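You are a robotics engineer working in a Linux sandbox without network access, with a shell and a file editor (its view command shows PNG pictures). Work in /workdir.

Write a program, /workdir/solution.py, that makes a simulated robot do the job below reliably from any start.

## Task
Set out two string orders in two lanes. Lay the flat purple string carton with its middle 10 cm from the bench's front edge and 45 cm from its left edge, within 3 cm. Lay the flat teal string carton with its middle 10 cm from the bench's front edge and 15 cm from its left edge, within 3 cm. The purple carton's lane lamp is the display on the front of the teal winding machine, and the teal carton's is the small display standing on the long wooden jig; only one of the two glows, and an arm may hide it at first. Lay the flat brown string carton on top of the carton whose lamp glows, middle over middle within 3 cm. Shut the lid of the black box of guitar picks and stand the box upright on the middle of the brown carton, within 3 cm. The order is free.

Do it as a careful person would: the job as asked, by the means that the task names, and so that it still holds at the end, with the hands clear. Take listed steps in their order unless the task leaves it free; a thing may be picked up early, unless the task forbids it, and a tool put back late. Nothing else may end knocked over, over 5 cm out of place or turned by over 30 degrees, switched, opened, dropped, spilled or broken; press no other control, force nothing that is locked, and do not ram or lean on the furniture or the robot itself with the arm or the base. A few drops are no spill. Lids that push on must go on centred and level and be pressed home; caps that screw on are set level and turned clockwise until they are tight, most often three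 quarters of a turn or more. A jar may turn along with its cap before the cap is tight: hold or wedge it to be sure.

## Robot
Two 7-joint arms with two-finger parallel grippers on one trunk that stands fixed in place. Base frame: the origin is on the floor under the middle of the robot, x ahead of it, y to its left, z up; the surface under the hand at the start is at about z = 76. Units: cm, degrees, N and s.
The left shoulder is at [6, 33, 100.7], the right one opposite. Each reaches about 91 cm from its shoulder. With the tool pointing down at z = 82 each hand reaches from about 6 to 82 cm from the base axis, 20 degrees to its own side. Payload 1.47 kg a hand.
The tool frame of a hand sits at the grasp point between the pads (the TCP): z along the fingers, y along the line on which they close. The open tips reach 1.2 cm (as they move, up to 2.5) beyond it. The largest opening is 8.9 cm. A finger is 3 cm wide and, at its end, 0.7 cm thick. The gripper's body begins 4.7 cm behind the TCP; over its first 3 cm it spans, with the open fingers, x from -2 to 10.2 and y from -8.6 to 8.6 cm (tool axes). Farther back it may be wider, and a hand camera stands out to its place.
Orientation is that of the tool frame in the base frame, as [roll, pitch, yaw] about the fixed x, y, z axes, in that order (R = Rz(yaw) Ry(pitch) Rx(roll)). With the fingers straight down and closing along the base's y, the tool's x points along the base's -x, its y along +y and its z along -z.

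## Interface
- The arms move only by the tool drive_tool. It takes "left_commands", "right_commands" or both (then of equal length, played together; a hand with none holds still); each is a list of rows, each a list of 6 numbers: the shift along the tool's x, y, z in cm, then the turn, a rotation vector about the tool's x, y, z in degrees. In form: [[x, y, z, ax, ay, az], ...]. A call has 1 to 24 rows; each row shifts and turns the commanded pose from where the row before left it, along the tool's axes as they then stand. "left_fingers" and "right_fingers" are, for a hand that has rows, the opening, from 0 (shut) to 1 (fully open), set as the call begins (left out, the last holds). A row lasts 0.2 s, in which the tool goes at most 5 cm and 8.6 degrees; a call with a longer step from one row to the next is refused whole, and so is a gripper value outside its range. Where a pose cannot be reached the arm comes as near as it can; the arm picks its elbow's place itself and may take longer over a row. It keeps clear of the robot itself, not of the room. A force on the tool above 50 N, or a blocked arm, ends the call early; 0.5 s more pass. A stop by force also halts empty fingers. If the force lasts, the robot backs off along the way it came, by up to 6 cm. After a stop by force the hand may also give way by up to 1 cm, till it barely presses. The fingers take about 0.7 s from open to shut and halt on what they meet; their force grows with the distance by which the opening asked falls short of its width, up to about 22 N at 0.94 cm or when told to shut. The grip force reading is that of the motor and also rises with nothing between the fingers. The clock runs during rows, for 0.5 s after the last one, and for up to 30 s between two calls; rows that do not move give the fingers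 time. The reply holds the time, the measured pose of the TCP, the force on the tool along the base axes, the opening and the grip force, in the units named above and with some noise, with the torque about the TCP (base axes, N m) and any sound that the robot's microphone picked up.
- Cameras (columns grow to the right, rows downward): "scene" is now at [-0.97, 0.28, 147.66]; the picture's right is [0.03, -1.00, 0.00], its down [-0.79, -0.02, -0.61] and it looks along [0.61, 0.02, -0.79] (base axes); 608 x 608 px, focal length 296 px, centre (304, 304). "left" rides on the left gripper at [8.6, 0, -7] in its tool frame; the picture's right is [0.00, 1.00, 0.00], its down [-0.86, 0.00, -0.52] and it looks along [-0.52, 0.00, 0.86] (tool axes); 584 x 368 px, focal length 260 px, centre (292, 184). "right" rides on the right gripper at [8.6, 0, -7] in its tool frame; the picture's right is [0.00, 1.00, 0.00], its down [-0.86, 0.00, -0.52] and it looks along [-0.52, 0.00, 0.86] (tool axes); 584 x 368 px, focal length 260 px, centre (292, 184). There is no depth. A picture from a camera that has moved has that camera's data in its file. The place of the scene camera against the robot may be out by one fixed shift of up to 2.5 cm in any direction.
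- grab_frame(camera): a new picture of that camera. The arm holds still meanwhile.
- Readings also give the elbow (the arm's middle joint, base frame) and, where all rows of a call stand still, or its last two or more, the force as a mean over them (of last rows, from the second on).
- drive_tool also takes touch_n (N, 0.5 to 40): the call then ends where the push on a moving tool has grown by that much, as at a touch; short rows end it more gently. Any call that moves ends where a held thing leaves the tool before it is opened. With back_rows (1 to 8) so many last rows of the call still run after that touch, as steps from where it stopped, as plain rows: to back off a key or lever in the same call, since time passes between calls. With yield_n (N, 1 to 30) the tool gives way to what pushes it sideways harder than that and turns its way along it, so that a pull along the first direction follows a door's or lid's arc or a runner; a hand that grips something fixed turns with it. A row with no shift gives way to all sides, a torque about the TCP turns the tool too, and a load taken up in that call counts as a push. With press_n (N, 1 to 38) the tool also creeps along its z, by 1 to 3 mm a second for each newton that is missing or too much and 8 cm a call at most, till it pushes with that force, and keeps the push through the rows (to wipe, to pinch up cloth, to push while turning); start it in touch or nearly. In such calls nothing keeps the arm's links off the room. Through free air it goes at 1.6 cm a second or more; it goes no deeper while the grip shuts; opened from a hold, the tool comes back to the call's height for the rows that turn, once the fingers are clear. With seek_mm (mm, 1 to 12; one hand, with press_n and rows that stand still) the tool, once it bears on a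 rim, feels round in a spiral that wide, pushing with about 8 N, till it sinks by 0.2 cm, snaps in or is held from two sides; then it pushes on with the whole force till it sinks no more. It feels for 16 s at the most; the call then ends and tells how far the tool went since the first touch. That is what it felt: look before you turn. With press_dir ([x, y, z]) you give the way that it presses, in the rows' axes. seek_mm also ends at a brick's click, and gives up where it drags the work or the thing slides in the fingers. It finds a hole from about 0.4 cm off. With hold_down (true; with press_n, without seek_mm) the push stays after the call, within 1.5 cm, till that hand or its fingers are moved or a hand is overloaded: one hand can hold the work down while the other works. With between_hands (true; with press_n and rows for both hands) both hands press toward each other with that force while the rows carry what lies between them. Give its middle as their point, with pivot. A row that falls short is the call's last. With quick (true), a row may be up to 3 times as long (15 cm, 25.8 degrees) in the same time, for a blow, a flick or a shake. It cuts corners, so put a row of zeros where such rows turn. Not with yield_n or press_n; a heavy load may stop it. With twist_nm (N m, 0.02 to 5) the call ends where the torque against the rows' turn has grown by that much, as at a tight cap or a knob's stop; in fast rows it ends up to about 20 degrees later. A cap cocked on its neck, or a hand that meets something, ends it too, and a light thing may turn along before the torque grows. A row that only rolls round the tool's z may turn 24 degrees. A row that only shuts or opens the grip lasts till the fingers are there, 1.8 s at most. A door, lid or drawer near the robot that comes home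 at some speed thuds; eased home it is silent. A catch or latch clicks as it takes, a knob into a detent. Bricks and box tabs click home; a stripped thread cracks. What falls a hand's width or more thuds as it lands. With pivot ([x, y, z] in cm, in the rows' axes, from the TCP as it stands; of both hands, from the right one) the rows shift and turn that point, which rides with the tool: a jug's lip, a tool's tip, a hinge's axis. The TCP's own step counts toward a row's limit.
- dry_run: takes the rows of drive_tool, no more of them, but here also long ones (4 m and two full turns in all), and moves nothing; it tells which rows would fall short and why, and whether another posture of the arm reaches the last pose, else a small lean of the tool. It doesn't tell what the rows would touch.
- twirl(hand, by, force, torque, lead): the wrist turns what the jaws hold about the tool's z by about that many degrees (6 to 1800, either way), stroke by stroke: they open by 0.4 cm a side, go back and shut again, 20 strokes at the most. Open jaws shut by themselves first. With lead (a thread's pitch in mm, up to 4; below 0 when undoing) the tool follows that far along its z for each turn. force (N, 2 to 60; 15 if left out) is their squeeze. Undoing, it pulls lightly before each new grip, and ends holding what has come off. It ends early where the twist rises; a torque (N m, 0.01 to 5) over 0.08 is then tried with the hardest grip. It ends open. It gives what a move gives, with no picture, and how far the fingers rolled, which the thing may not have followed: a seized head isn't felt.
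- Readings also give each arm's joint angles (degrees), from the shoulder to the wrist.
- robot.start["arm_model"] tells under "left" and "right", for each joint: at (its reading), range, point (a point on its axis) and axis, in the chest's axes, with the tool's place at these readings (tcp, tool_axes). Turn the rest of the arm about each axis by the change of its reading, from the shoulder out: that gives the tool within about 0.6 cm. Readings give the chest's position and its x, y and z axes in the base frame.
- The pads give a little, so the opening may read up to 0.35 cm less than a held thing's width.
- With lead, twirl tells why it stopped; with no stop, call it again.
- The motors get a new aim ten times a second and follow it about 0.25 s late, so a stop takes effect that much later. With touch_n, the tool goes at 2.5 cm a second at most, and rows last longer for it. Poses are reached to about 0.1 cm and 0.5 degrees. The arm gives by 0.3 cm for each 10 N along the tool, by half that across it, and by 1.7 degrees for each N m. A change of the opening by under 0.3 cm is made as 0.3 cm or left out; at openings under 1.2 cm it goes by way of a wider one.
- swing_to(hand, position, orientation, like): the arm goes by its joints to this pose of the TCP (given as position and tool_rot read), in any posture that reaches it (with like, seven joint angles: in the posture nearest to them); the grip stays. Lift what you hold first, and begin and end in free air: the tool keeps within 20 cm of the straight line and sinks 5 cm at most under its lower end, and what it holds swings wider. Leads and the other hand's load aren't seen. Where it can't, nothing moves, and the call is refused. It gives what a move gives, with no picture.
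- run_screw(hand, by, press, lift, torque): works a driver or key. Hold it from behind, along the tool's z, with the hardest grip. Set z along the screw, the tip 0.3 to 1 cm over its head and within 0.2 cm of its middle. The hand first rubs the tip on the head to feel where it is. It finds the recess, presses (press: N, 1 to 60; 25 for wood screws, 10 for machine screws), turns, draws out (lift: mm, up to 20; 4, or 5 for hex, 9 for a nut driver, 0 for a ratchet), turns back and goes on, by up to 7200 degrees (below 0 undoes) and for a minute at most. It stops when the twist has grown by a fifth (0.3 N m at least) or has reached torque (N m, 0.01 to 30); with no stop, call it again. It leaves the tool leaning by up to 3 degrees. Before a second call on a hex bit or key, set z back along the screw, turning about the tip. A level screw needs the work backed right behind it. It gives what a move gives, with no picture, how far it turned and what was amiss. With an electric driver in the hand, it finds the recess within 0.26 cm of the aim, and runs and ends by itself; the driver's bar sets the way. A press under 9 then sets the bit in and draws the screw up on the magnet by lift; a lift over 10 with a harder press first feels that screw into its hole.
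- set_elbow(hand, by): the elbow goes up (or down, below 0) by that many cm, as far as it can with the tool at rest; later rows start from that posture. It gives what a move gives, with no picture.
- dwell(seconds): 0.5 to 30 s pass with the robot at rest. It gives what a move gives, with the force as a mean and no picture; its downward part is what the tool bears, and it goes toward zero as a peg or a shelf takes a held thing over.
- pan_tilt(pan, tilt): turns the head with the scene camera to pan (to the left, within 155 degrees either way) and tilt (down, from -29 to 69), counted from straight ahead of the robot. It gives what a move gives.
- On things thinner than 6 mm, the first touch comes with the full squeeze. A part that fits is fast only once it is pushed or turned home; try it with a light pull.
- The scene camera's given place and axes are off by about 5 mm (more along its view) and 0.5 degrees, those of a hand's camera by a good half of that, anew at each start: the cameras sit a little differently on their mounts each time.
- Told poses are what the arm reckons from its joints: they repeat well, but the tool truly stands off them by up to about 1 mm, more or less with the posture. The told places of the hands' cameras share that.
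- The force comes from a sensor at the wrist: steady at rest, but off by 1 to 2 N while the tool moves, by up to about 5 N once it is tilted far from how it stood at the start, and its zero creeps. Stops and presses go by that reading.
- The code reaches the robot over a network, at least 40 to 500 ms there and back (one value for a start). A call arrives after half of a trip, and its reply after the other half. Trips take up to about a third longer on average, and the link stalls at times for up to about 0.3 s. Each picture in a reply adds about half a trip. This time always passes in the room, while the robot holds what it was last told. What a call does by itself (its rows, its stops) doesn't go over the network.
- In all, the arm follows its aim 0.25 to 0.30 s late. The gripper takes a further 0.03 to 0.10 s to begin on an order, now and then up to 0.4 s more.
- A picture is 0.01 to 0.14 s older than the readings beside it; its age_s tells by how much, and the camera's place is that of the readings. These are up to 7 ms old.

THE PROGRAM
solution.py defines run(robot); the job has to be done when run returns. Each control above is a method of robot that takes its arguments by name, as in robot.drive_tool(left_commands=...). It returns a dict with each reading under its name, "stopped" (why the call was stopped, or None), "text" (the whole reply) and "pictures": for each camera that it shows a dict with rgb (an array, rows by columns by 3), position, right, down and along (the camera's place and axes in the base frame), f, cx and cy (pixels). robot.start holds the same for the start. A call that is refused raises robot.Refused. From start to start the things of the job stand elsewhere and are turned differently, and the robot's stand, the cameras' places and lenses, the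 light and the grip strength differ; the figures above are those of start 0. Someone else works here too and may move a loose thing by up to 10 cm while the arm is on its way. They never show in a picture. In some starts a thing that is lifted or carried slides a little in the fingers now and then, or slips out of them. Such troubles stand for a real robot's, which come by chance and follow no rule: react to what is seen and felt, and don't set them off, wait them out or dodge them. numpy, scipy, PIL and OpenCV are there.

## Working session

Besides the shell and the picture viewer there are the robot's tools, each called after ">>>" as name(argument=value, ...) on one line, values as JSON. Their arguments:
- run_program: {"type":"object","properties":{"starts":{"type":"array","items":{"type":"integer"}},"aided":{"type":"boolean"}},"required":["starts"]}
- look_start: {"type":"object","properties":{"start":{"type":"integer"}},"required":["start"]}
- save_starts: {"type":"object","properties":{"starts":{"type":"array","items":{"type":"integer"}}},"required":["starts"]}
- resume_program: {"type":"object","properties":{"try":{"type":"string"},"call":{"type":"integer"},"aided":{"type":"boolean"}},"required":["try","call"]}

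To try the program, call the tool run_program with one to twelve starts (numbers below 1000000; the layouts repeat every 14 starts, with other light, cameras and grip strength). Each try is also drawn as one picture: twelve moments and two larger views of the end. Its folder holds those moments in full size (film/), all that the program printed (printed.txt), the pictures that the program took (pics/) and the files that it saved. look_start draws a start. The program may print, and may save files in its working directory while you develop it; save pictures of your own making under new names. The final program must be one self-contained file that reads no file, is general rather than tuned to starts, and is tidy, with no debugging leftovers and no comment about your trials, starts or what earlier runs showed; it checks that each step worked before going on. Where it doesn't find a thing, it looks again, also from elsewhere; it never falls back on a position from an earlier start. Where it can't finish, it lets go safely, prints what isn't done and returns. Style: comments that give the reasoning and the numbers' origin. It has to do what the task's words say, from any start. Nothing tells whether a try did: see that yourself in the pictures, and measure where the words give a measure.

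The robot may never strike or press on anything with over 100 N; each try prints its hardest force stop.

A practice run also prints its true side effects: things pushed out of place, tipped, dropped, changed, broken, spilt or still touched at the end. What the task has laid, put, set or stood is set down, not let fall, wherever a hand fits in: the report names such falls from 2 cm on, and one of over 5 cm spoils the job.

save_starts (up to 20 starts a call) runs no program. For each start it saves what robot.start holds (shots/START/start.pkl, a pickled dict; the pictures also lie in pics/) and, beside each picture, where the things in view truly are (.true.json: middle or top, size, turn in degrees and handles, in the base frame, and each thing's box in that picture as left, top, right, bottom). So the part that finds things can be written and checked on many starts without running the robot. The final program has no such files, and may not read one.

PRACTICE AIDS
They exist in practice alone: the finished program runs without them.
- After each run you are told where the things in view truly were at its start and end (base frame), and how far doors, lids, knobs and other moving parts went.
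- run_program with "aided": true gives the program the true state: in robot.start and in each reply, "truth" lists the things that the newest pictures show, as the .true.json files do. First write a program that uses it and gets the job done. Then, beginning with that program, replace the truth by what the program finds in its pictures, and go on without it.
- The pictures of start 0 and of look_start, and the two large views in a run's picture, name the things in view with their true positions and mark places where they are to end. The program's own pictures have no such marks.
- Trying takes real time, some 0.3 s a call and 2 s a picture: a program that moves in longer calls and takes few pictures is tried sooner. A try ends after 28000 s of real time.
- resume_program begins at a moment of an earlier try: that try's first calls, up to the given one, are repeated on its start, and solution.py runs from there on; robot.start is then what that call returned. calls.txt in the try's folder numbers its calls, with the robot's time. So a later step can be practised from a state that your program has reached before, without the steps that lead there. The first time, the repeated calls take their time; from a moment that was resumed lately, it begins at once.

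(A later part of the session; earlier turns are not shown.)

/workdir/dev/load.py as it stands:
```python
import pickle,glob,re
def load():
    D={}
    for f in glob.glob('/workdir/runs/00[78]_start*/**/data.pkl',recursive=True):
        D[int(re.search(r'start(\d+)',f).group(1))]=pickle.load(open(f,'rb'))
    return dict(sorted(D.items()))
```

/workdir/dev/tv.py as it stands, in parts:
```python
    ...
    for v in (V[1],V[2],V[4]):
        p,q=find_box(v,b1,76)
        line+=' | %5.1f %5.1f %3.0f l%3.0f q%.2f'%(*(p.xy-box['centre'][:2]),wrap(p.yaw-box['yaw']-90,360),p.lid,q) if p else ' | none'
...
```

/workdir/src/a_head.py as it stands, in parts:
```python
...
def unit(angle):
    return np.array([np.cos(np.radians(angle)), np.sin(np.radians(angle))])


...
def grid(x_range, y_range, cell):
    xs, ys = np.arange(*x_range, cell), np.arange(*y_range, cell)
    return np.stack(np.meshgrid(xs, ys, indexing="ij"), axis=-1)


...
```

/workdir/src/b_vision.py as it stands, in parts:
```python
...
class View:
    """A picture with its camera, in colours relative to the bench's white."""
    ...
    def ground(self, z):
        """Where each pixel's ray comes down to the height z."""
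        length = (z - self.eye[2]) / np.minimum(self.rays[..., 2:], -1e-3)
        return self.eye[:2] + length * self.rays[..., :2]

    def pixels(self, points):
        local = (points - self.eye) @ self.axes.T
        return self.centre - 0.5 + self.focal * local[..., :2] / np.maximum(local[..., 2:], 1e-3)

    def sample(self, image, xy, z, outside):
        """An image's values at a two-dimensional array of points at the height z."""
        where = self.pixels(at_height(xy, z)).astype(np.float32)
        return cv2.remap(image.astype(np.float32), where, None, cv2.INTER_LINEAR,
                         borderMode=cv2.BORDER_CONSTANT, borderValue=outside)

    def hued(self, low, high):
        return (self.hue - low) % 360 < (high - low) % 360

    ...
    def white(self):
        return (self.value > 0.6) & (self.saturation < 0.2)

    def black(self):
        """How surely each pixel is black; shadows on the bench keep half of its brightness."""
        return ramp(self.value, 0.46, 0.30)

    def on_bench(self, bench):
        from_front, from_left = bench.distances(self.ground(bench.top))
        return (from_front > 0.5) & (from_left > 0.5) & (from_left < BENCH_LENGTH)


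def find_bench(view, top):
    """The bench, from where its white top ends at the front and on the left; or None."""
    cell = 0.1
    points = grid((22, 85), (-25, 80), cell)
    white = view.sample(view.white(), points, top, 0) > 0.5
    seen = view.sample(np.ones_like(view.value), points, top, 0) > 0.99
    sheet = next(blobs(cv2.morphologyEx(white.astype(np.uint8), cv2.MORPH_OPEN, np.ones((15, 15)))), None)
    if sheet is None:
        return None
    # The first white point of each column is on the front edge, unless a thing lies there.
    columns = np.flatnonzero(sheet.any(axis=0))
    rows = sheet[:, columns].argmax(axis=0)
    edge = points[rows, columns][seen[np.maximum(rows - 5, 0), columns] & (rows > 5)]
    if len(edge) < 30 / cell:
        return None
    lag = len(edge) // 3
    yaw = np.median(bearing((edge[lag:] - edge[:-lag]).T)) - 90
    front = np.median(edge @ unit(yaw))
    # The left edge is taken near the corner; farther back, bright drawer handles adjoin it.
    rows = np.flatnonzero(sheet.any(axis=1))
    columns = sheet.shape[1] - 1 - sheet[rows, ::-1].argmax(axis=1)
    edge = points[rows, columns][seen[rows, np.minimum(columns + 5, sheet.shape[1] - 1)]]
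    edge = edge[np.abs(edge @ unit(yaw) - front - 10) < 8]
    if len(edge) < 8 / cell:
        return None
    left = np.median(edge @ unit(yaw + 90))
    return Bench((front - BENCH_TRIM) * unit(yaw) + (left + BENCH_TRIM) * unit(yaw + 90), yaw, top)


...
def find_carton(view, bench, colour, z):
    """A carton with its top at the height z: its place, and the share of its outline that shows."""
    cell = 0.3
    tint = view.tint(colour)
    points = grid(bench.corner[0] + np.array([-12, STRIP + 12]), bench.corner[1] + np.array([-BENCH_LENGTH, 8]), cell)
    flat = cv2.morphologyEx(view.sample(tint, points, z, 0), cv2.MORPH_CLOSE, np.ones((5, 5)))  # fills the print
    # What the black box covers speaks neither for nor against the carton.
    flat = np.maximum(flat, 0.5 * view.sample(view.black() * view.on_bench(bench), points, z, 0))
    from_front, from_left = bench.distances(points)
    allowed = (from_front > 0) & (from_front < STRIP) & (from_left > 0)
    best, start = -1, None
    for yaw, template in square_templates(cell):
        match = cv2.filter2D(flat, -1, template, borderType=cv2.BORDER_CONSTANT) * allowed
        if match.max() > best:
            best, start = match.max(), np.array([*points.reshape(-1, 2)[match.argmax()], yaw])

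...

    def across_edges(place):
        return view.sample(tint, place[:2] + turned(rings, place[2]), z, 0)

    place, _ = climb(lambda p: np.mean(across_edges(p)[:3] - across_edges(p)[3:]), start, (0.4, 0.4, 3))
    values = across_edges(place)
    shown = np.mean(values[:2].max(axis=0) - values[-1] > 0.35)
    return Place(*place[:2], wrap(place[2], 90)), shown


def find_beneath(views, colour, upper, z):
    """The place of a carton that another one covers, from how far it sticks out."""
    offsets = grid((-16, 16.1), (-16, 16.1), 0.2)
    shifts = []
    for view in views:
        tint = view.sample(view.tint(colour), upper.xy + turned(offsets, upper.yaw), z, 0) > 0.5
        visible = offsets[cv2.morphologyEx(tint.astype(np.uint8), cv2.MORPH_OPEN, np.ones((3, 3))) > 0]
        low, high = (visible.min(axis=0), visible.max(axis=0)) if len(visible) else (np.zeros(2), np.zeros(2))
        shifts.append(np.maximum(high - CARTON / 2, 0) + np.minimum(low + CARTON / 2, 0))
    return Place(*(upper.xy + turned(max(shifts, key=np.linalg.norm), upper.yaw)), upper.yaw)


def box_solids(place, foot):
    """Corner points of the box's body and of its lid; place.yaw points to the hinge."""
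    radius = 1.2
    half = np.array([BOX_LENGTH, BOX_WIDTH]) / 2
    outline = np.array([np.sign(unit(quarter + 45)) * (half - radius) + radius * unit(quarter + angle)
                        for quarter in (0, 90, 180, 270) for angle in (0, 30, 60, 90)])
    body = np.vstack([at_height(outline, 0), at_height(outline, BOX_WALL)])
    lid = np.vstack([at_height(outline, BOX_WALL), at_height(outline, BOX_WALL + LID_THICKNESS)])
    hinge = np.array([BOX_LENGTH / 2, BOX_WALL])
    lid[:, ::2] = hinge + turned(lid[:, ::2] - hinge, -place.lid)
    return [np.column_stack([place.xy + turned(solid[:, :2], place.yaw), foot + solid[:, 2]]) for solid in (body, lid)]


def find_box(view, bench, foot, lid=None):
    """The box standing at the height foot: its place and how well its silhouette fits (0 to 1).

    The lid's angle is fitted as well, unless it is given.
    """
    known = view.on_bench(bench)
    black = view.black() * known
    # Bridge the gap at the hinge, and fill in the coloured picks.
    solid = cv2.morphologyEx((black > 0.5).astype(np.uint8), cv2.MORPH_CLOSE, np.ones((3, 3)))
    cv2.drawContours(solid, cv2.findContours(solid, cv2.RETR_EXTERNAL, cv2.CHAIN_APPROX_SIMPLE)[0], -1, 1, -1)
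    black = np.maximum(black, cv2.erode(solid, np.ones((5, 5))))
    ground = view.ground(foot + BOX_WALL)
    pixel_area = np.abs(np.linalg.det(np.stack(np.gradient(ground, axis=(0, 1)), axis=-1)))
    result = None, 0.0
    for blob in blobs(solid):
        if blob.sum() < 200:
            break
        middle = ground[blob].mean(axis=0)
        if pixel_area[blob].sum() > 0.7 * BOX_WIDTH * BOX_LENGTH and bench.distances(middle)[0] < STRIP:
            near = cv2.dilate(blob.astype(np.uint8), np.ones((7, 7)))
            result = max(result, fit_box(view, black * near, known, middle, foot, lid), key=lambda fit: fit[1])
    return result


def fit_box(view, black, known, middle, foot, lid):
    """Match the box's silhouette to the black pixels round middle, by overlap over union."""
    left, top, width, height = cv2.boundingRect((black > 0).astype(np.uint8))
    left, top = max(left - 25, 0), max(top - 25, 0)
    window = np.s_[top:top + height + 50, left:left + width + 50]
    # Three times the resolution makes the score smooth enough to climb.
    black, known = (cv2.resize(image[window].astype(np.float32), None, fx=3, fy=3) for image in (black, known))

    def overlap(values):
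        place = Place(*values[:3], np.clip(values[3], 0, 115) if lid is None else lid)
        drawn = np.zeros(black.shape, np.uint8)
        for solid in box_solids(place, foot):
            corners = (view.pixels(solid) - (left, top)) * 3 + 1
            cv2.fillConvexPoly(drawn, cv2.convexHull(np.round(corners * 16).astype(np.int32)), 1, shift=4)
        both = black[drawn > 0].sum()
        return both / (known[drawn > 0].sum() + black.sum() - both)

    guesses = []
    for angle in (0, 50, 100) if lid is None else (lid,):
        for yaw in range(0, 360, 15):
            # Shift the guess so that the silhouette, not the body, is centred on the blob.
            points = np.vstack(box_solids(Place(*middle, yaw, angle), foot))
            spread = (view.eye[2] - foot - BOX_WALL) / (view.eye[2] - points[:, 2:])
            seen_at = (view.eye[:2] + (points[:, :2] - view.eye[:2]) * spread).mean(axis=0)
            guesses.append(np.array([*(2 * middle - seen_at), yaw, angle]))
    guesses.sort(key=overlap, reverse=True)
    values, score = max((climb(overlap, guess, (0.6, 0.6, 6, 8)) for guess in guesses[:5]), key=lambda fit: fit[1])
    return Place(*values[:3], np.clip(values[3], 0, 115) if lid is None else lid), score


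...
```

```bash
cd /workdir/dev && cat > tc.py <<'E'
exec(open('/workdir/src/a_head.py').read()+open('/workdir/src/b_vision.py').read())
from load import *
D=load(); out=[]
for s,d in D.items():
    V=[View(x[2],76,x[1]!='scene') for x in d]
    b=find_bench(V[1],76)
    g=grid((0,36),(0,105),0.3); pts=b.corner+g[...,:1]*unit(b.yaw)+g[...,1:]*unit(b.yaw-90)
    fr=[v.sample((v.value>0.55)&(v.saturation<0.22),pts,76,0)>0.5 for v in V[1:3]]
    seen=[v.sample(np.ones_like(v.value),pts,76,0)>0.99 for v in V[1:3]]
    im=np.zeros(g.shape[:2]+(3,),np.uint8)
    im[...,0]=fr[0]*255; im[...,1]=(fr[0]|fr[1])*255; im[...,2]=fr[1]*255
    im[~(seen[0]|seen[1])]=(255,0,0)
    out.append(np.pad(im[::-1],((3,3),(3,3),(0,0)),constant_values=128))
out.append(np.zeros_like(out[0]))
im=np.vstack([np.hstack(out[i:i+3]) for i in range(0,15,3)])
cv2.imwrite('../tmp/a.png',cv2.resize(im,None,fx=1.3,fy=1.3)[...,::-1])
T={t['name']:t for x in D[14] for t in x[3]}
for t in T.values(): print({k:v for k,v in t.items() if k in('name','centre','top','size')})
E
python3 tc.py
```

```text
{'name': 'string pack', 'centre': [49.6, -6.9, 76.4], 'size': [10.5, 10.5, 0.8]}
{'name': 'workbench', 'top': [79.6, -12.5, 76.0], 'size': [125.0, 76.8]}
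{'name': 'pick box lid', 'centre': [50.3, -39.3, 82.9]}
{'name': 'pick box', 'centre': [55.6, -38.7, 77.3], 'size': [7.0, 8.5, 2.7]}
{'name': 'guitar pick', 'centre': [57.3, -39.8, 76.5], 'size': [2.2, 2.6, 0.1]}
{'name': 'string jig', 'centre': [75.8, 25.0, 79.3], 'size': [42.0, 6.4, 6.6]}
{'name': 'wax tin', 'centre': [75.0, -27.0, 77.0], 'size': [8.4, 8.4, 2.0]}
{'name': 'felt dauber', 'centre': [72.5, -37.5, 78.0], 'size': [5.0, 3.2, 4.0]}
{'name': 'jig tuning key', 'centre': [70.8, 6.2, 77.5]}
{'name': 'sanding block', 'centre': [75.5, -8.0, 77.4], 'size': [7.0, 4.0, 2.8]}
{'name': 'polishing pad', 'centre': [76.5, -48.5, 77.3]}
{'name': 'jack nut', 'centre': [72.5, -59.5, 78.0], 'size': [1.5, 1.3, 0.2]}
{'name': 'jack test block', 'centre': [72.5, -59.5, 77.1], 'size': [5.0, 4.0, 2.2]}
{'name': 'pickup bobbin', 'centre': [85.5, 6.0, 76.8], 'size': [8.4, 1.9, 1.6]}
{'name': 'sanding stick', 'centre': [74.2, -17.2, 76.6], 'size': [10.0, 1.6, 1.2]}
```

View /workdir/tmp/a.png

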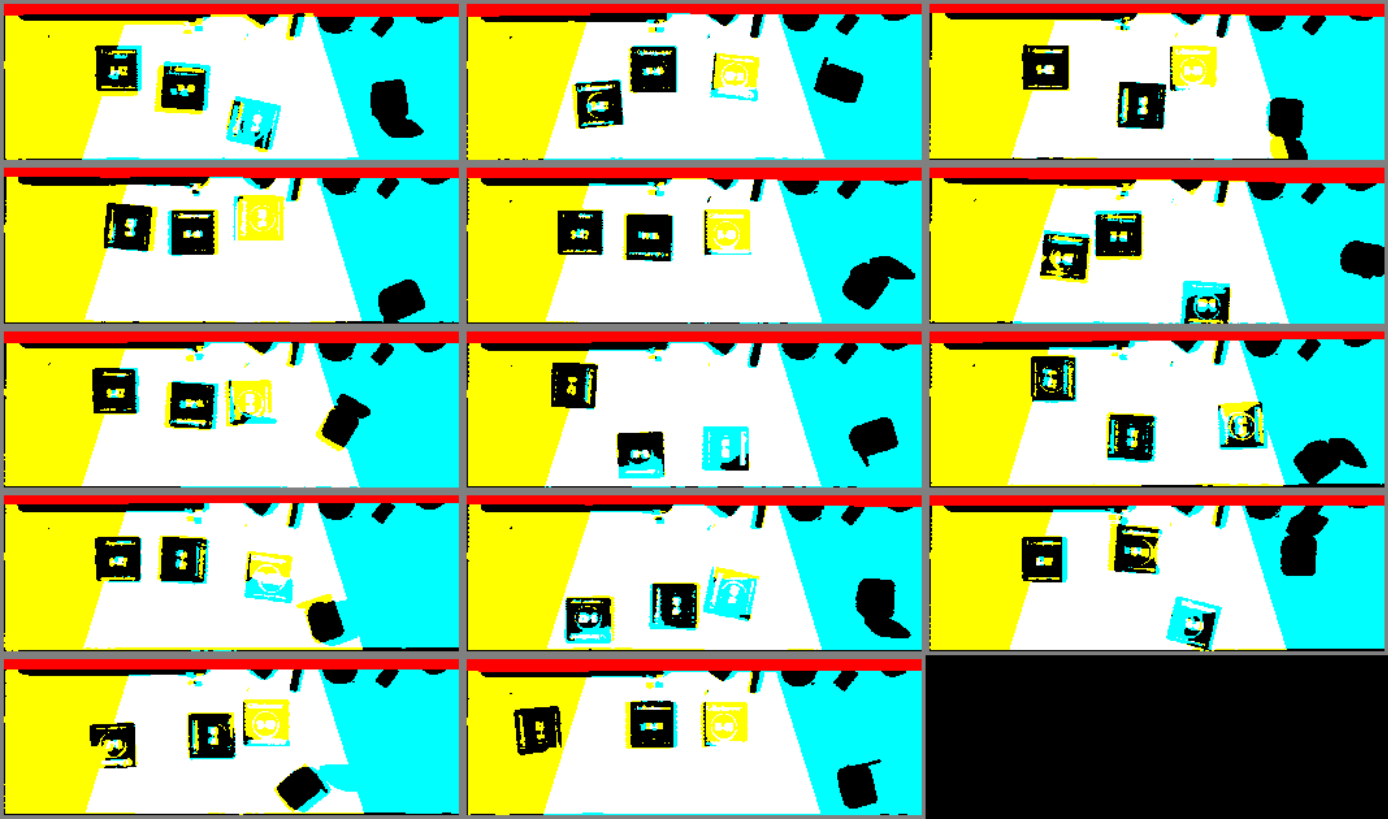

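```bash
cd /workdir && cat > src/a_head.py <<'E'
"""Set out two string orders in their lanes, with the pick box on the lit one.

The cartons are wider than the jaws open, so they are slid over the bench under
two fingertips; only the brown one is lifted, between both hands. The program
goes round one loop: look at the bench, do the next thing that is missing, look
again. So a thing that was moved or has slipped is dealt with like any other.

Lengths are in cm, angles in degrees, forces in N, all in the base frame.
"""
import heapq
import itertools
from typing import NamedTuple

import cv2
import numpy as np
from scipy.optimize import minimize
from scipy.spatial import cKDTree
from scipy.spatial.transform import Rotation

# The job: each lane's distance from the bench's front edge and from its left edge.
LANES = {"purple": (10.0, 45.0), "teal": (10.0, 15.0)}
CARTONS = ("teal", "brown", "purple")
TOLERANCE = 1.5         # half of the 3 cm allowed; the other half is for errors in seeing

# The things, as measured. The lid is hinged on the upper rim of a short side.
CARTON, CARTON_HEIGHT = 10.5, 0.8
BOX_WIDTH, BOX_LENGTH, BOX_WALL, BOX_HEIGHT = 7.0, 8.5, 2.7, 3.4
LID_OPEN, LID_UNKNOWN, LID_SHUT = (60, 115), (0, 115), (0, 0)   # ranges of the lid's angle
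BENCH_TRIM = 0.3        # wooden rim round the bench's white top
BENCH_LENGTH = 105.0    # white part of the top, from the left edge to the green mat
STRIP = 30.0            # depth of the clear strip in front of the tools

# The robot, from its description.
HANDS = ("left", "right")
SIDE = {"left": 1.0, "right": -1.0}
SHOULDER = {"left": np.array([6.0, 33.0]), "right": np.array([6.0, -33.0])}
NOMINAL_TOP = 76.0      # the bench's height until it has been felt
CAMERA_AT = np.array([8.6, 0.0, -7.0])
FINGER_WIDTH = 3.0
FINGER_ROW = 207        # the fingers never reach above this row of a hand's picture

# Level distance from the shoulder at which a hand can work on the bench. The arm model
# gives 72 with the fingers upright and 78 with them leaning outward by LEAN.
UPRIGHT_REACH, LEANING_REACH, LEAN = 68.0, 74.0, 15.0


class Place(NamedTuple):
    """A thing's middle, its turn about the vertical, and how far its lid is open."""
    x: float
    y: float
    yaw: float = 0.0
    lid: float = 0.0

    @property
    def xy(self):
        return np.array([self.x, self.y])

    def covers(self, xy, margin):
        """Whether points lie within a margin of a carton at this place."""
        return np.abs(turned(xy - self.xy, -self.yaw)).max(axis=-1) < CARTON / 2 + margin


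class Bench(NamedTuple):
    """The front left corner of the bench's top, and the direction from front to back."""
    corner: np.ndarray
    yaw: float
    top: float

    def point(self, distances):
        """The points at given distances from the front edge and from the left edge."""
        return self.corner + turned(np.multiply(distances, (1, -1)), self.yaw)

    def distances(self, xy):
        """How far points lie from the front edge and from the left edge."""
        return (xy - self.corner) @ unit(self.yaw), (xy - self.corner) @ unit(self.yaw - 90)


class Mishap(Exception):
    """A step did not go as expected; the bench has to be looked at anew."""


class CannotFinish(Exception):
    """The job has to be left, for the reason given."""


def unit(angle):
    return np.array([np.cos(np.radians(angle)), np.sin(np.radians(angle))])


def bearing(vector):
    return np.degrees(np.arctan2(vector[1], vector[0]))


def wrap(angle, period):
    """The angle nearest to zero that is the same up to whole periods."""
    return (angle + period / 2) % period - period / 2


def turned(xy, angle):
    c, s = unit(angle)
    return np.asarray(xy) @ np.array([[c, s], [-s, c]])


def at_height(xy, z):
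    xy = np.asarray(xy, float)
    return np.concatenate([xy, np.full(xy.shape[:-1] + (1,), z)], axis=-1)


def apart(a, b):
    """The level distance between two places or points."""
    return np.hypot(a[0] - b[0], a[1] - b[1])


def ramp(value, zero, one):
    return np.clip((value - zero) / (one - zero), 0, 1).astype(np.float32)


def grid(x_range, y_range, cell):
    xs, ys = np.arange(*x_range, cell), np.arange(*y_range, cell)
    return np.stack(np.meshgrid(xs, ys, indexing="ij"), axis=-1)


def blobs(mask):
    """The connected parts of a mask, the largest first."""
    count, labels, stats, _ = cv2.connectedComponentsWithStats(mask.astype(np.uint8))
    return (labels == i for i in sorted(range(1, count), key=lambda i: -stats[i, cv2.CC_STAT_AREA]))


def despeckled(mask, size):
    """A mask without its parts that are narrower than size."""
    return cv2.morphologyEx(mask.astype(np.uint8), cv2.MORPH_OPEN, np.ones((size, size))) > 0


def climb(score, start, steps):
    """The best values near start, and their score; steps are the first moves tried."""
    steps = np.array(steps, float)
    simplex = np.vstack([np.zeros(len(steps)), np.eye(len(steps))])
    best = minimize(lambda move: -score(start + move * steps), simplex[0], method="Nelder-Mead",
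                    options={"initial_simplex": simplex, "xatol": 0.03, "fatol": 1e-3})
    return start + best.x * steps, -best.fun


def best_fit(fits):
    """Of pairs of a place and its score, the one with the highest score."""
    return max(fits, key=lambda fit: fit[1], default=(None, 0.0))


E
python3 - <<'E'
s=open('/workdir/src/b_vision.py').read()
def rep(a,b):
    global s
    assert s.count(a)==1,(a,s.count(a))
    s=s.replace(a,b)
rep('''    def sample(self, image, xy, z, outside):
        """An image's values at a two-dimensional array of points at the height z."""
        where = self.pixels(at_height(xy, z)).astype(np.float32)
        return cv2.remap(image.astype(np.float32), where, None, cv2.INTER_LINEAR,
                         borderMode=cv2.BORDER_CONSTANT, borderValue=outside)
''','''    def sample(self, image, xy, z):
        """An image's values at a two-dimensional array of points at the height z; 0 outside it."""
        where = self.pixels(at_height(xy, z)).astype(np.float32)
        return cv2.remap(np.asarray(image, np.float32), where, None, cv2.INTER_LINEAR)

    def shows(self, xy, z):
        return self.sample(np.ones_like(self.value), xy, z) > 0.99
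''')
rep('''    white = view.sample(view.white(), points, top, 0) > 0.5
    seen = view.sample(np.ones_like(view.value), points, top, 0) > 0.99
    sheet = next(blobs(cv2.morphologyEx(white.astype(np.uint8), cv2.MORPH_OPEN, np.ones((15, 15)))), None)
''','''    seen = view.shows(points, top)
    sheet = next(blobs(despeckled(view.sample(view.white(), points, top) > 0.5, 15)), None)
''')
rep('''    points = grid(bench.corner[0] + np.array([-12, STRIP + 12]), bench.corner[1] + np.array([-BENCH_LENGTH, 8]), cell)
    flat = cv2.morphologyEx(view.sample(tint, points, z, 0), cv2.MORPH_CLOSE, np.ones((5, 5)))  # fills the print
''','''    points = bench.corner + grid((-12, STRIP + 12), (-BENCH_LENGTH, 8), cell)
    # Closing by 1.5 cm fills in the white print.
    flat = cv2.morphologyEx(view.sample(tint, points, z), cv2.MORPH_CLOSE, np.ones((5, 5)))
''')
rep('view.on_bench(bench), points, z, 0))','view.on_bench(bench), points, z))')
rep('''    def across_edges(place):
        return view.sample(tint, place[:2] + turned(rings, place[2]), z, 0)

    place, _ = climb(lambda p: np.mean(across_edges(p)[:3] - across_edges(p)[3:]), start, (0.4, 0.4, 3))
''','''    def across_edges(place):
        outline = place[:2] + turned(rings, place[2])
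        return view.sample(tint, outline, z) * view.shows(outline, z).all(axis=0)

    def sharpness(place):
        values = across_edges(place)
        return np.mean(values[:3] - values[3:])

    place, _ = climb(sharpness, start, (0.4, 0.4, 3))
''')
a=s.index('def find_beneath'); b=s.index('def box_solids')
s=s[:a]+'''def find_beneath(view, bench, colour, upper):
    """The place of a carton that another one covers, from how far it sticks out."""
    offsets = grid((-17, 17.1), (-17, 17.1), 0.2)
    points = upper.xy + turned(offsets, upper.yaw)
    tint = view.sample(view.tint(colour), points, bench.top + CARTON_HEIGHT) > 0.5
    # The picks are coloured too, but they never lie outside the upper carton's outline.
    visible = offsets[despeckled(tint, 3) & ~upper.covers(points, 0) & (bench.distances(points)[0] < STRIP)]
    high, low = visible.max(axis=0, initial=CARTON / 2), visible.min(axis=0, initial=-CARTON / 2)
    return Place(*(upper.xy + turned(high + low, upper.yaw)), upper.yaw)


def find_clutter(views, bench, cartons):
    """Points of the strip, but for the cartons, where no camera sees the bare white top."""
    points = bench.point(grid((1, STRIP + 3), (1, BENCH_LENGTH), 0.3))
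    bare = [view.sample(view.white(), points, bench.top) > 0.5 for view in views]
    taken = [place.covers(points, 1.2) for place in cartons]
    return points[despeckled(~np.any(bare + taken, axis=0), 2)]


'''+s[b:]
rep('at_height(outline, BOX_WALL + LID_THICKNESS)','at_height(outline, BOX_HEIGHT)')
rep('''def find_box(view, bench, foot, lid=None):
    """The box standing at the height foot: its place and how well its silhouette fits (0 to 1).

    The lid's angle is fitted as well, unless it is given.
    """
''','''def find_box(view, bench, foot, lid_range):
    """The box standing at the height foot: its place and how well its silhouette fits (0 to 1)."""
''')
rep("cv2.MORPH_CLOSE, np.ones((3, 3)))\n    cv2.drawC","cv2.MORPH_CLOSE, np.ones((7, 7)))\n    cv2.drawC")
rep("    result = None, 0.0\n","    fits = []\n")
rep('''            result = max(result, fit_box(view, black * near, known, middle, foot, lid), key=lambda fit: fit[1])
    return result
''','''            fits.append(fit_box(view, black * near, known, middle, foot, lid_range))
    return best_fit(fits)
''')
rep("def fit_box(view, black, known, middle, foot, lid):","def fit_box(view, black, known, middle, foot, lid_range):")
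rep("place = Place(*values[:3], np.clip(values[3], 0, 115) if lid is None else lid)\n","place = Place(*values[:3], np.clip(values[3], *lid_range))\n")
rep("for angle in (0, 50, 100) if lid is None else (lid,):","for angle in np.unique(np.clip((0, 60, 100), *lid_range)):")
rep('''    values, score = max((climb(overlap, guess, (0.6, 0.6, 6, 8)) for guess in guesses[:5]), key=lambda fit: fit[1])
    return Place(*values[:3], np.clip(values[3], 0, 115) if lid is None else lid), score
''','''    values, score = best_fit(climb(overlap, guess, (0.6, 0.6, 6, 8)) for guess in guesses[:5])
    return Place(*values[:3], np.clip(values[3], *lid_range)), score
''')
open('/workdir/src/b_vision.py','w').write(s+"\n\n")
E
cd dev && sed -i 's/find_box(v,b1,76)/find_box(v,b1,76,LID_OPEN)/' tv.py && python3 tv.py | grep -v -e '^   *teal' -e brown -e purple
```

```text
      box | none |  -0.4   0.4  -2 l 96 q0.91 |  -0.4   0.1   1 l106 q0.97  t1.8
      box | none |  -0.3   0.5   1 l 97 q0.93 |  -0.3   0.3   0 l 97 q0.93  t1.7
      box | none |  -0.3  -0.2   2 l115 q0.96 |  -0.1  -0.0   0 l105 q0.97  t1.7
      box | none |  -0.3  -0.1  -0 l 84 q0.91 |  -0.3  -0.1   2 l 96 q0.95  t1.6
      box | none |  -0.3  -0.3   4 l 98 q0.93 |  -0.1  -0.1   0 l 99 q0.95  t1.7
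      box | none |  -0.6  -0.1 -179 l113 q0.92 |  -0.9  -0.9 180 l 83 q0.89  t1.7
      box | none |  -0.2   0.4   1 l 97 q0.93 |  -0.1   0.2  -0 l 96 q0.91  t1.8
      box | none |  -0.0   0.1  -2 l102 q0.83 |  -0.2   0.2   0 l 96 q0.93  t1.9
      box | none |   0.1   0.0   5 l 97 q0.89 |   0.1  -0.2  -0 l 96 q0.92  t1.8
      box |   0.0  -1.0  79 l115 q0.89 |   0.4   0.2  -1 l 96 q0.92 |   0.2   0.4   1 l 96 q0.92  t2.0
      box | none |   0.1  -0.8  -3 l 97 q0.92 |   0.2  -0.7  -0 l107 q0.97  t2.0
      box | none |   0.5  -0.1   2 l100 q0.92 |   0.3  -0.0  -0 l104 q0.91  t2.1
      box |  -0.1  -0.1   5 l 93 q0.91 |   0.3  -0.1   1 l 74 q0.87 |   0.2  -0.1  -0 l 97 q0.93  t2.0
      box | none |  -0.1   0.2   1 l100 q0.90 |   0.0   0.3   0 l 98 q0.94  t1.7
```

```bash
cd /workdir && cat > src/c_plan.py <<'E'
# ---------------------------------------------------------------- planning

CLEARANCE = 1.2     # kept round a sliding carton; the survey errs by up to 1 cm
FINGER_ROOM = 4.5   # taken up on either side of the brown carton by the hands that lift it


class Move(NamedTuple):
    """Slide a carton to a goal with a hand; with no hand, lift the brown one onto its base."""
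    colour: str
    hand: str = None
    goal: Place = None


class Strip:
    """The clear front of the bench, as a 1 cm grid of places for a carton's middle."""

    FIRST, LAST = (4, 6), (26, 100)     # from the front edge and from the left edge

    def __init__(self, bench, clutter):
        self.bench, self.clutter, self.gaps = bench, clutter, {}
        self.cells = bench.point(grid(*zip(self.FIRST, np.add(self.LAST, 1)), 1.0))

    def index(self, xy):
        return tuple(np.clip(np.round(distance), first, last).astype(int) - first
                     for distance, first, last in zip(self.bench.distances(xy), self.FIRST, self.LAST))

    def distance(self, xy):
        return np.linalg.norm(self.cells - xy, axis=-1)

    def gap(self, obstacle, yaw):
        """For each cell, the gap from a carton there to another one, or (None) to the clutter."""
        if (obstacle, yaw) not in self.gaps:
            square = grid(*[(-CARTON / 2, CARTON / 2 + 0.1)] * 2, CARTON / 14).reshape(-1, 2)
            points = self.clutter if obstacle is None else obstacle.xy + turned(square, obstacle.yaw)
            distance, _ = cKDTree(turned(points, -yaw)).query(turned(self.cells, -yaw), p=np.inf)
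            self.gaps[obstacle, yaw] = distance - CARTON / 2
        return self.gaps[obstacle, yaw]

    def room(self, cartons, yaw):
        return np.min([self.gap(obstacle, yaw) for obstacle in (None, *cartons)], axis=0)

    def free_spot(self, cartons, hands, cost):
        """The cheapest cell that has room round it and is well within reach of all these hands."""
        good = (self.room(cartons, self.bench.yaw) > CLEARANCE) & (self.bench.distances(self.cells)[0] > 6.5)
        for hand in hands:
            good &= self.distance(SHOULDER[hand]) < UPRIGHT_REACH - 2
        if not good.any():
            raise CannotFinish("the bench has no free spot within reach")
        return self.cells[good][cost[good].argmin()]

    def region(self, place, others, hand):
        """The cells to which a hand can slide a carton without touching anything."""
        start, room = self.index(place.xy), self.room(others, place.yaw)
        # A carton that lies hemmed in may keep the gap that it has until it is out.
        needed = np.where(self.distance(place.xy) < CARTON + 2, min(CLEARANCE, room[start] - 0.4), CLEARANCE)
        free = (room >= needed) & (self.distance(SHOULDER[hand]) < LEANING_REACH)
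        _, labels = cv2.connectedComponents(free.astype(np.uint8), connectivity=4)
        return free[start] & (labels == labels[start])

    def route(self, place, others, move):
        """The corners of a path of straight legs on which the carton gets to the move's goal."""
        region = self.region(place, others, move.hand)
        here, goal = self.index(place.xy), self.index(move.goal.xy)
        # A wave spreads from the goal; each leg runs to the cell in sight that it met first.
        wave, nearness = np.zeros(region.shape, np.uint8), np.zeros(region.shape)
        wave[goal] = 1
        for _ in range(region.sum()):
            nearness += wave
            wave = cv2.dilate(wave, cv2.getStructuringElement(cv2.MORPH_CROSS, (3, 3))) * region
        corners = []
        while here != goal:
            in_sight = region[self.index(np.linspace(self.cells[here], self.cells, 150))].all(axis=0)
            here = np.unravel_index((nearness * in_sight).argmax(), region.shape)
            corners.append(self.cells[here])
        return corners[:-1] + [move.goal.xy]


class Planner:
    """Finds a short sequence of moves that stacks the brown carton and fills the lanes.

    Both hands reach only the middle of the bench, so the stack is built there and then
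    slid to its lane. A layout maps colours to places; a carton that lies under the brown
    one is left out of it, since the two slide as one.
    """

    def __init__(self, strip, base, lanes):
        self.strip, self.base, self.lanes, self.yaw = strip, base, lanes, strip.bench.yaw
        # Two rows of spots, far enough apart for a carton in one to pass those in the other.
        self.spots = [Place(*strip.bench.point((from_front, from_left)), self.yaw)
                      for from_front in (8, 21) for from_left in range(10, 95, 5)]

    def staged(self, place):
        """Whether a carton lies square to the bench, with each side in reach of its hand."""
        side = (CARTON / 2 + FINGER_ROOM / 2) * unit(self.yaw + 90)
        return abs(wrap(place.yaw - self.yaw, 90)) < 8 and all(
            apart(place.xy + SIDE[hand] * side, SHOULDER[hand]) < UPRIGHT_REACH for hand in HANDS)

    def hindrances(self, layout):
        """How many things have to be moved before the brown carton can be stacked."""
        brown, base = layout["brown"], layout.get(self.base, layout["brown"])
        unstaged = sum(not self.staged(place) for place in {brown, base})
        if unstaged:
            return unstaged + 1
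        # The hands need room beside the carton all the way; only the base is passed over.
        start = brown.xy + np.outer((-FINGER_ROOM, 0, FINGER_ROOM), unit(self.yaw + 90))
        way = self.strip.index(np.linspace(start, start + base.xy - brown.xy, 12))
        gaps = [self.strip.gap(layout.get(colour), self.yaw)[way][:1 if colour == self.base else None]
                for colour in (None, *layout) if colour != "brown"]
        return sum(gap.min() < 0.5 for gap in gaps)

    def missing(self, layout, stacked):
        """An estimate of the number of moves that are still needed."""
        astray = sum(apart(place, self.lanes[colour]) > TOLERANCE
                     for colour, place in layout.items() if colour != "brown" or self.base not in layout)
        return astray if stacked else astray + 1 + 1.5 * self.hindrances(layout)

    def moves(self, layout, stacked):
        """Each possible move, with the layout after it and whether the stack then stands."""
        if not stacked and not self.hindrances(layout):
            after = dict(layout)
            after["brown"] = after.pop(self.base, layout["brown"])
            yield Move("brown"), after, True
        for colour, place in layout.items():
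            others = [layout[other] for other in layout if other != colour]
            goals = [self.lanes[colour], *self.spots]
            cells = self.strip.index(np.array(goals)[:, :2])
            fits = self.strip.room(others, self.yaw)[cells] > CLEARANCE
            regions = {hand: self.strip.region(place, others, hand)[cells] for hand in HANDS}
            for i, goal in enumerate(goals):
                hands = [hand for hand in HANDS if fits[i] and regions[hand][i]]
                if hands:
                    hand = min(hands, key=lambda h: max(apart(place, SHOULDER[h]), apart(goal, SHOULDER[h])))
                    yield Move(colour, hand, goal), {**layout, colour: goal}, stacked

    def plan(self, layout, stacked):
        """The moves, found by a best-first search; None if it finds none."""
        order, done = itertools.count(), set()
        queue = [(0.0, next(order), 0.0, [], layout, stacked)]
        while queue and len(done) < 400:
            _, _, cost, moves, layout, stacked = heapq.heappop(queue)
            if (tuple(layout.values()), stacked) in done:
                continue
            done.add((tuple(layout.values()), stacked))
            if not self.missing(layout, stacked):
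                return moves
            for move, after, stands in self.moves(layout, stacked):
                # Each move counts one; its length only settles ties.
                total = cost + 1 + 0.003 * apart(layout[move.colour], after[move.colour])
                estimate = total + 1.3 * self.missing(after, stands)
                heapq.heappush(queue, (estimate, next(order), total, moves + [move], after, stands))
        return None


E
cat > dev/tp.py <<'E'
import sys,time
exec(''.join(open('/workdir/src/'+f).read() for f in('a_head.py','b_vision.py','c_plan.py')))
from load import *
D=load(); rng=np.random.default_rng(0)
def simulate(strip,base,layout,noise=0.3,verbose=False):
    b=strip.bench
    lanes={c:Place(*b.point(LANES[c]),b.yaw) for c in LANES}; lanes['brown']=lanes[base]
    stacked=False; log=[]; tmax=0
    for n in range(14):
        strip.gaps={}
        seen={c:Place(*(p.xy+rng.normal(0,noise,2)),p.yaw+rng.normal(0,1)) for c,p in layout.items()}
        t=time.time(); P=Planner(strip,base,lanes).plan(seen,stacked); tmax=max(tmax,time.time()-t)
        if P is None: return None,log,tmax
        if not P: return n,log,tmax
        m=P[0]
        if m.hand is None:
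            layout=dict(layout); layout['brown']=layout.pop(base); stacked=True; log.append('STACK')
        else:
            r=strip.route(seen[m.colour],[p for c,p in seen.items() if c!=m.colour],m)
            layout={**layout,m.colour:m.goal}; log.append('%s%s(%.0f,%.0f)x%d'%(m.colour[0],m.hand[0].upper(),*b.distances(m.goal.xy),len(r)))
    return 99,log,tmax
S={}
for s,d in D.items():
    T={(t['name'],tuple(t.get('centre',t.get('top')))):t for x in d for t in x[3]}
    packs=sorted([t for t in T.values() if t['name']=='string pack'],key=lambda t:-t['centre'][1])
    V=[View(x[2],76) for x in d[1:3]]; b=find_bench(V[0],76)
    layout={c:Place(*t['centre'][:2],wrap(t['yaw'],90)) for c,t in zip(CARTONS,packs)}
    S[s]=(Strip(b,find_clutter(V,b,layout.values())),layout)
if __name__=='__main__':
  for s,(strip,layout) in S.items():
    for base in('teal','purple'):
        n,log,t=simulate(strip,base,layout); print(s,base,n,' '.join(log),'%.1fs'%t)
E
cd dev && python3 tp.py
```

```text
14 teal 4 tL(8,25)x1 STACK bL(10,15)x1 pL(10,45)x1 0.1s
14 purple 4 pR(8,60)x1 tL(10,15)x1 STACK bR(10,45)x1 0.1s
15 teal 8 tL(8,30)x1 bL(8,45)x1 tL(8,30)x1 tL(8,30)x1 tL(8,30)x1 STACK bL(10,15)x1 pR(10,45)x1 0.1s
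15 purple 5 bL(10,45)x1 pR(8,65)x1 tL(10,15)x1 STACK bR(10,45)x1 0.1s
16 teal 5 tL(8,25)x1 bR(8,50)x1 STACK bL(10,15)x1 pR(10,45)x1 0.1s
16 purple 5 pR(8,65)x1 tL(10,15)x1 bR(10,45)x1 STACK bR(10,45)x1 0.1s
17 teal 6 bL(8,45)x1 tL(8,30)x1 bL(8,50)x1 STACK bL(10,15)x1 pR(10,45)x1 0.1s
17 purple 5 bL(10,45)x1 pR(8,65)x1 tL(10,15)x1 STACK bR(10,45)x1 0.1s
18 teal 4 tL(8,25)x1 STACK bL(10,15)x1 pR(10,45)x1 0.1s
18 purple 3 tL(10,15)x1 STACK bR(10,45)x1 0.1s
19 teal 4 tL(8,30)x1 STACK bL(10,15)x1 pL(10,45)x1 0.1s
19 purple 3 tL(10,15)x1 STACK bL(10,45)x1 0.1s
20 teal 11 tL(8,30)x1 tL(8,30)x1 tL(8,30)x1 tL(8,30)x1 tL(8,30)x1 tL(8,30)x1 pR(21,60)x1 bL(8,50)x2 STACK bL(10,15)x1 pR(10,45)x1 0.1s
20 purple 4 pR(21,60)x1 tL(10,15)x1 STACK bR(10,45)x1 0.1s
21 teal 4 tL(21,35)x1 STACK bL(10,15)x1 pR(10,45)x1 0.1s
21 purple 3 tL(10,15)x1 STACK bR(10,45)x1 0.1s
22 teal 4 tL(8,30)x1 STACK bL(10,15)x1 pR(10,45)x1 0.1s
22 purple 4 tL(10,15)x1 pR(8,70)x1 STACK bR(10,45)x1 0.1s
23 teal 7 bL(8,35)x2 tL(10,15)x2 pR(21,60)x1 tL(8,55)x4 STACK bL(10,15)x1 pR(10,45)x1 0.1s
23 purple 4 bL(8,40)x1 tL(10,15)x1 STACK bR(10,45)x1 0.1s
24 teal 4 pR(8,65)x1 STACK bL(10,15)x1 pL(10,45)x1 0.1s
24 purple 4 pR(8,65)x1 tL(10,15)x1 STACK bL(10,45)x1 0.1s
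25 teal 4 tL(8,25)x1 STACK bL(10,15)x1 pR(10,45)x1 0.1s
25 purple 3 pR(10,45)x1 STACK tL(10,15)x1 0.1s
26 teal 5 pR(21,65)x1 tL(8,25)x1 STACK bL(10,15)x1 pR(10,45)x1 0.1s
26 purple 6 tL(10,15)x1 bL(21,40)x1 pR(21,55)x1 bL(21,35)x1 STACK bR(10,45)x1 0.1s
27 teal 4 tL(8,30)x1 STACK bL(10,15)x1 pR(10,45)x1 0.1s
27 purple 3 tL(10,15)x1 STACK bR(10,45)x1 0.1s
```

```bash
cd /workdir/dev && cat > tb2.py <<'E'
exec(open('/workdir/src/a_head.py').read()+open('/workdir/src/b_vision.py').read())
from load import *
D=load(); out=[]
for s,i in ((19,2),(19,4),(17,4)):
    d=D[s]; v=View(d[i][2],76); b=find_bench(View(d[1][2],76),76)
    im=d[i][2]['rgb'][:FINGER_ROW].copy()
    P,q=find_box(v,b,76,LID_OPEN)
    for so in box_solids(P,76): cv2.polylines(im,[cv2.convexHull(v.pixels(so).round().astype(np.int32))],True,(255,0,0),1)
    m=np.dstack([v.black()*255,v.on_bench(b)*100,np.clip(v.saturation,0,1)*255*v.hued(90,160)]).astype(np.uint8)
    out.append(np.hstack([im,m]))
    g=v.hued(90,160)&(v.saturation>0.4); print(np.percentile(v.value[g],[5,50,95]) if g.any() else '', np.percentile(v.saturation[g],[5,50,95]) if g.any() else '', np.percentile(b.distances(v.ground(76)[g])[1],[1,5]) if g.any() else '')
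cv2.imwrite('../tmp/a.png',np.vstack(out)[...,::-1])
E
python3 tb2.py
```

```text
[0.57187623 0.66932982 0.69019559] [0.44806073 0.53973883 0.57349747] [127.68764281 127.81808795]
[0.47471426 0.64840865 0.67276661] [0.49301392 0.55794322 0.60288709] [127.2644874  127.43765664]
[0.01161068 0.01161068 0.01161068] [0.40544903 0.40544903 0.40544903] [93.13210602 93.13210602]
```

View /workdir/tmp/a.png

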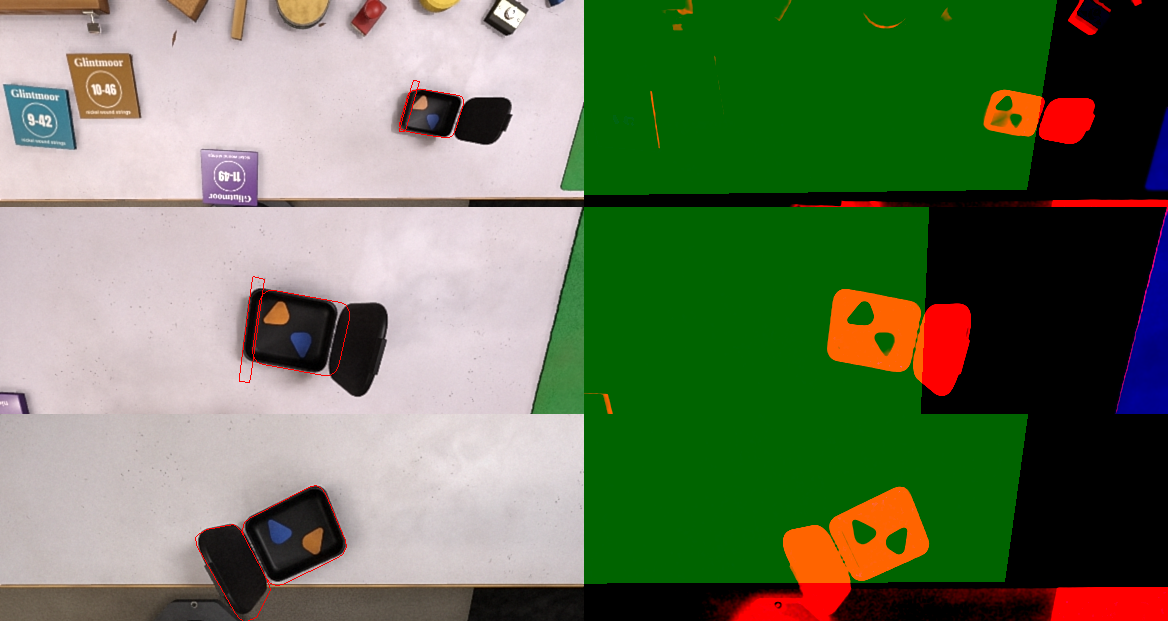

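```bash
cd /workdir && python3 - <<'E'
def edit(path,pairs):
    s=open(path).read()
    for a,b in pairs:
        assert s.count(a)==1,(a,s.count(a))
        s=s.replace(a,b)
    open(path,'w').write(s)
edit('src/a_head.py',[("BENCH_LENGTH = 105.0    # white part of the top, from the left edge to the green mat","BENCH_LENGTH = 124.0    # white part of the top, from the left edge to the green mat"),("= (60, 115), (0, 115)","= (90, 115), (0, 115)")])
edit('src/c_plan.py',[
("(26, 100) ","(26, 110) "),
("def region(self, place, others, hand):","def region(self, place, others, hand, margin=0.0):"),
("""        needed = np.where(self.distance(place.xy) < CARTON + 2, min(CLEARANCE, room[start] - 0.4), CLEARANCE)
        free = (room >= needed) & (self.distance(SHOULDER[hand]) < LEANING_REACH)
""","""        needed = np.minimum(CLEARANCE + margin, np.where(self.distance(place.xy) < 12, room[start] - 0.5, np.inf))
        free = (room >= needed) & (self.distance(SHOULDER[hand]) < LEANING_REACH - margin)
"""),
("""    one is left out of it, since the two slide as one.
""","""    one is left out of it, since the two slide as one. Later moves are planned with an
    extra margin, so that they are still possible when the bench has been seen anew.
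"""),
("def staged(self, place):","def staged(self, place, margin):"),
("90)) < 8 and all(","90)) < 9 - 3 * margin and all("),
("< UPRIGHT_REACH for hand in HANDS)","< UPRIGHT_REACH - margin for hand in HANDS)"),
("def hindrances(self, layout):","def hindrances(self, layout, margin):"),
("self.staged(place) for","self.staged(place, margin) for"),
("gap.min() < 0.5 for","gap.min() < 0.3 + margin for"),
("1.5 * self.hindrances(layout)","1.5 * self.hindrances(layout, PLANNING_MARGIN)"),
("def moves(self, layout, stacked):","def moves(self, layout, stacked, margin):"),
("not self.hindrances(layout):","not self.hindrances(layout, margin):"),
("[cells] > CLEARANCE\n","[cells] > CLEARANCE + margin\n"),
("self.strip.region(place, others, hand)[cells]","self.strip.region(place, others, hand, margin)[cells]"),
("in self.moves(layout, stacked):","in self.moves(layout, stacked, PLANNING_MARGIN if moves else 0.0):"),
("FINGER_ROOM = 4.5 ","PLANNING_MARGIN = 1.0   # as much again for a carton that has yet to be put in its place\nFINGER_ROOM = 4.5 "),
])
E
cd dev && python3 tv.py | grep box && python3 tp.py && cat > tp2.py <<'E'
from tp import *
import collections
cnt=collections.Counter(); worst=0
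keys=list(S)
for k in range(int(sys.argv[1])):
    strip,layout=S[keys[k%14]]; layout=dict(layout)
    # jitter every carton, and move one by up to 10 cm
    for c,r in [(c,4) for c in CARTONS]+[(CARTONS[rng.integers(3)],10)]:
        for _ in range(50):
            p=Place(*(layout[c].xy+rng.uniform(0,r)*unit(rng.uniform(0,360))),rng.uniform(-20,20)); f,l=strip.bench.distances(p.xy)
            if 4<f<25 and l>6 and strip.room([q for d,q in layout.items() if d!=c],p.yaw)[strip.index(p.xy)]>0.7: layout[c]=p; break
    base=('teal','purple')[k//14%2]
    n,log,t=simulate(strip,base,layout); cnt[n]+=1; worst=max(worst,t)
    if n is None or n>7: print(keys[k%14],base,n,[(c[0],*np.round(strip.bench.distances(p.xy)).tolist(),round(p.yaw)) for c,p in layout.items()],' '.join(log),'%.1fs'%t)
print(sorted(cnt.items(),key=str),worst)
E
python3 tp2.py 560
```

```text
      box | none |  -0.4   0.4  -2 l 96 q0.91 |  -0.4   0.1   0 l107 q0.97  t1.9
      box | none |  -0.3   0.5   1 l 97 q0.93 |  -0.3   0.3   1 l 97 q0.93  t1.8
      box | none |  -0.3  -0.2   1 l111 q0.96 |  -0.1  -0.0   0 l107 q0.97  t2.0
      box | none |  -0.3  -0.2   1 l 90 q0.91 |  -0.3  -0.1   2 l 96 q0.95  t2.5
      box | none |  -0.3  -0.3   4 l 98 q0.93 |  -0.1  -0.1   0 l 99 q0.95  t1.9
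      box | none |  -0.7  -0.1  -1 l 94 q0.91 |  -0.8   0.1  -0 l 97 q0.93  t1.8
      box | none |  -0.2   0.4   0 l 97 q0.93 |  -0.2   0.2  -0 l 96 q0.91  t1.8
      box | none |  -0.1   0.2  -5 l100 q0.83 |  -0.2   0.2   0 l 96 q0.93  t2.3
      box | none |   0.2   0.1   5 l 97 q0.89 |   0.2  -0.2  -0 l 96 q0.92  t2.4
      box |   0.0  -1.0  79 l115 q0.89 |   0.4   0.3  -0 l 96 q0.92 |   0.2   0.3   1 l 96 q0.92  t1.9
      box | none |   0.1  -0.8  -3 l 97 q0.92 |   0.2  -0.7  -0 l107 q0.97  t1.7
      box | none |   0.5  -0.1   2 l100 q0.92 |   0.3  -0.0   0 l104 q0.91  t1.9
      box |  -0.0  -0.1   5 l 93 q0.91 |   0.3  -0.0   0 l 98 q0.92 |   0.2  -0.1  -0 l 98 q0.93  t1.9
      box | none |  -0.1   0.2   1 l100 q0.90 |   0.0   0.3   0 l 98 q0.94  t1.7
14 teal 4 tL(8,25)x1 STACK bL(10,15)x1 pL(10,45)x1 0.1s
14 purple 4 pR(8,60)x1 tL(10,15)x1 STACK bR(10,45)x1 0.1s
15 teal 7 tL(10,15)x1 bL(8,40)x1 pR(21,70)x1 tL(21,50)x3 STACK bL(10,15)x1 pR(10,45)x1 0.1s
15 purple 5 bL(10,45)x1 pR(8,65)x1 tL(10,15)x1 STACK bR(10,45)x1 0.1s
16 teal 5 tL(8,25)x1 pR(21,65)x1 STACK bL(10,15)x1 pR(10,45)x1 0.1s
16 purple 4 pR(8,65)x1 STACK tL(10,15)x1 bR(10,45)x1 0.1s
17 teal 6 bL(8,45)x1 tL(8,30)x1 bL(8,50)x1 STACK bL(10,15)x1 pR(10,45)x1 0.1s
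17 purple 5 bL(10,45)x1 pR(8,65)x1 tL(10,15)x1 STACK bR(10,45)x1 0.1s
18 teal 4 tL(8,25)x1 STACK bL(10,15)x1 pR(10,45)x1 0.1s
18 purple 3 tL(10,15)x1 STACK bR(10,45)x1 0.1s
19 teal 5 bL(21,50)x1 tL(8,35)x1 STACK bL(10,15)x1 pL(10,45)x1 0.1s
19 purple 4 bL(21,50)x1 tL(10,15)x1 STACK bL(10,45)x1 0.1s
20 teal 5 pR(21,60)x1 tL(8,30)x1 STACK bL(10,15)x1 pR(10,45)x1 0.1s
20 purple 4 pR(21,60)x1 STACK tL(10,15)x1 bR(10,45)x1 0.1s
21 teal 4 tL(21,35)x1 STACK bL(10,15)x1 pR(10,45)x1 0.1s
21 purple 3 tL(10,15)x1 STACK bR(10,45)x1 0.1s
22 teal 4 tL(8,30)x1 STACK bL(10,15)x1 pR(10,45)x1 0.1s
22 purple 4 pR(8,70)x1 tL(10,15)x1 STACK bR(10,45)x1 0.1s
23 teal 7 bL(8,35)x2 tL(10,15)x2 pR(21,65)x1 tL(8,55)x4 STACK bL(10,15)x1 pR(10,45)x1 0.1s
23 purple 4 bL(8,40)x1 STACK tL(10,15)x1 bR(10,45)x1 0.1s
24 teal 7 tL(8,30)x1 tL(8,30)x1 tL(8,30)x1 pR(8,65)x1 STACK bL(10,15)x1 pL(10,45)x1 0.1s
24 purple 4 pR(8,65)x1 tL(10,15)x1 STACK bL(10,45)x1 0.1s
25 teal 4 tL(8,25)x1 STACK bL(10,15)x1 pR(10,45)x1 0.1s
25 purple 3 pR(10,45)x1 STACK tL(10,15)x1 0.1s
26 teal 5 tL(8,25)x1 pR(21,65)x1 STACK bL(10,15)x1 pR(10,45)x1 0.1s
26 purple 5 tL(10,15)x1 bL(21,40)x1 pR(8,50)x2 STACK bR(10,45)x1 0.1s
27 teal 5 bL(21,45)x1 tL(8,30)x1 STACK bL(10,15)x1 pR(10,45)x1 0.1s
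27 purple 3 STACK tL(10,15)x1 bR(10,45)x1 0.0s
20 teal 9 [('t', 18.0, 26.0, 14), ('b', 20.0, 40.0, 3), ('p', 20.0, 59.0, -1)] bL(21,45)x1 tL(8,30)x1 tL(8,30)x1 bL(21,45)x1 bL(21,45)x1 pR(21,65)x1 STACK bL(10,15)x1 pR(10,45)x1 0.1s
20 teal 8 [('t', 20.0, 18.0, 17), ('b', 18.0, 44.0, 13), ('p', 17.0, 58.0, -18)] bL(8,40)x1 tL(10,15)x1 bL(8,40)x1 pR(21,65)x1 tL(21,45)x3 STACK bL(10,15)x1 pR(10,45)x1 0.2s
[(3, 21), (4, 117), (5, 316), (6, 66), (7, 38), (8, 1), (9, 1)] 0.22272658348083496
```

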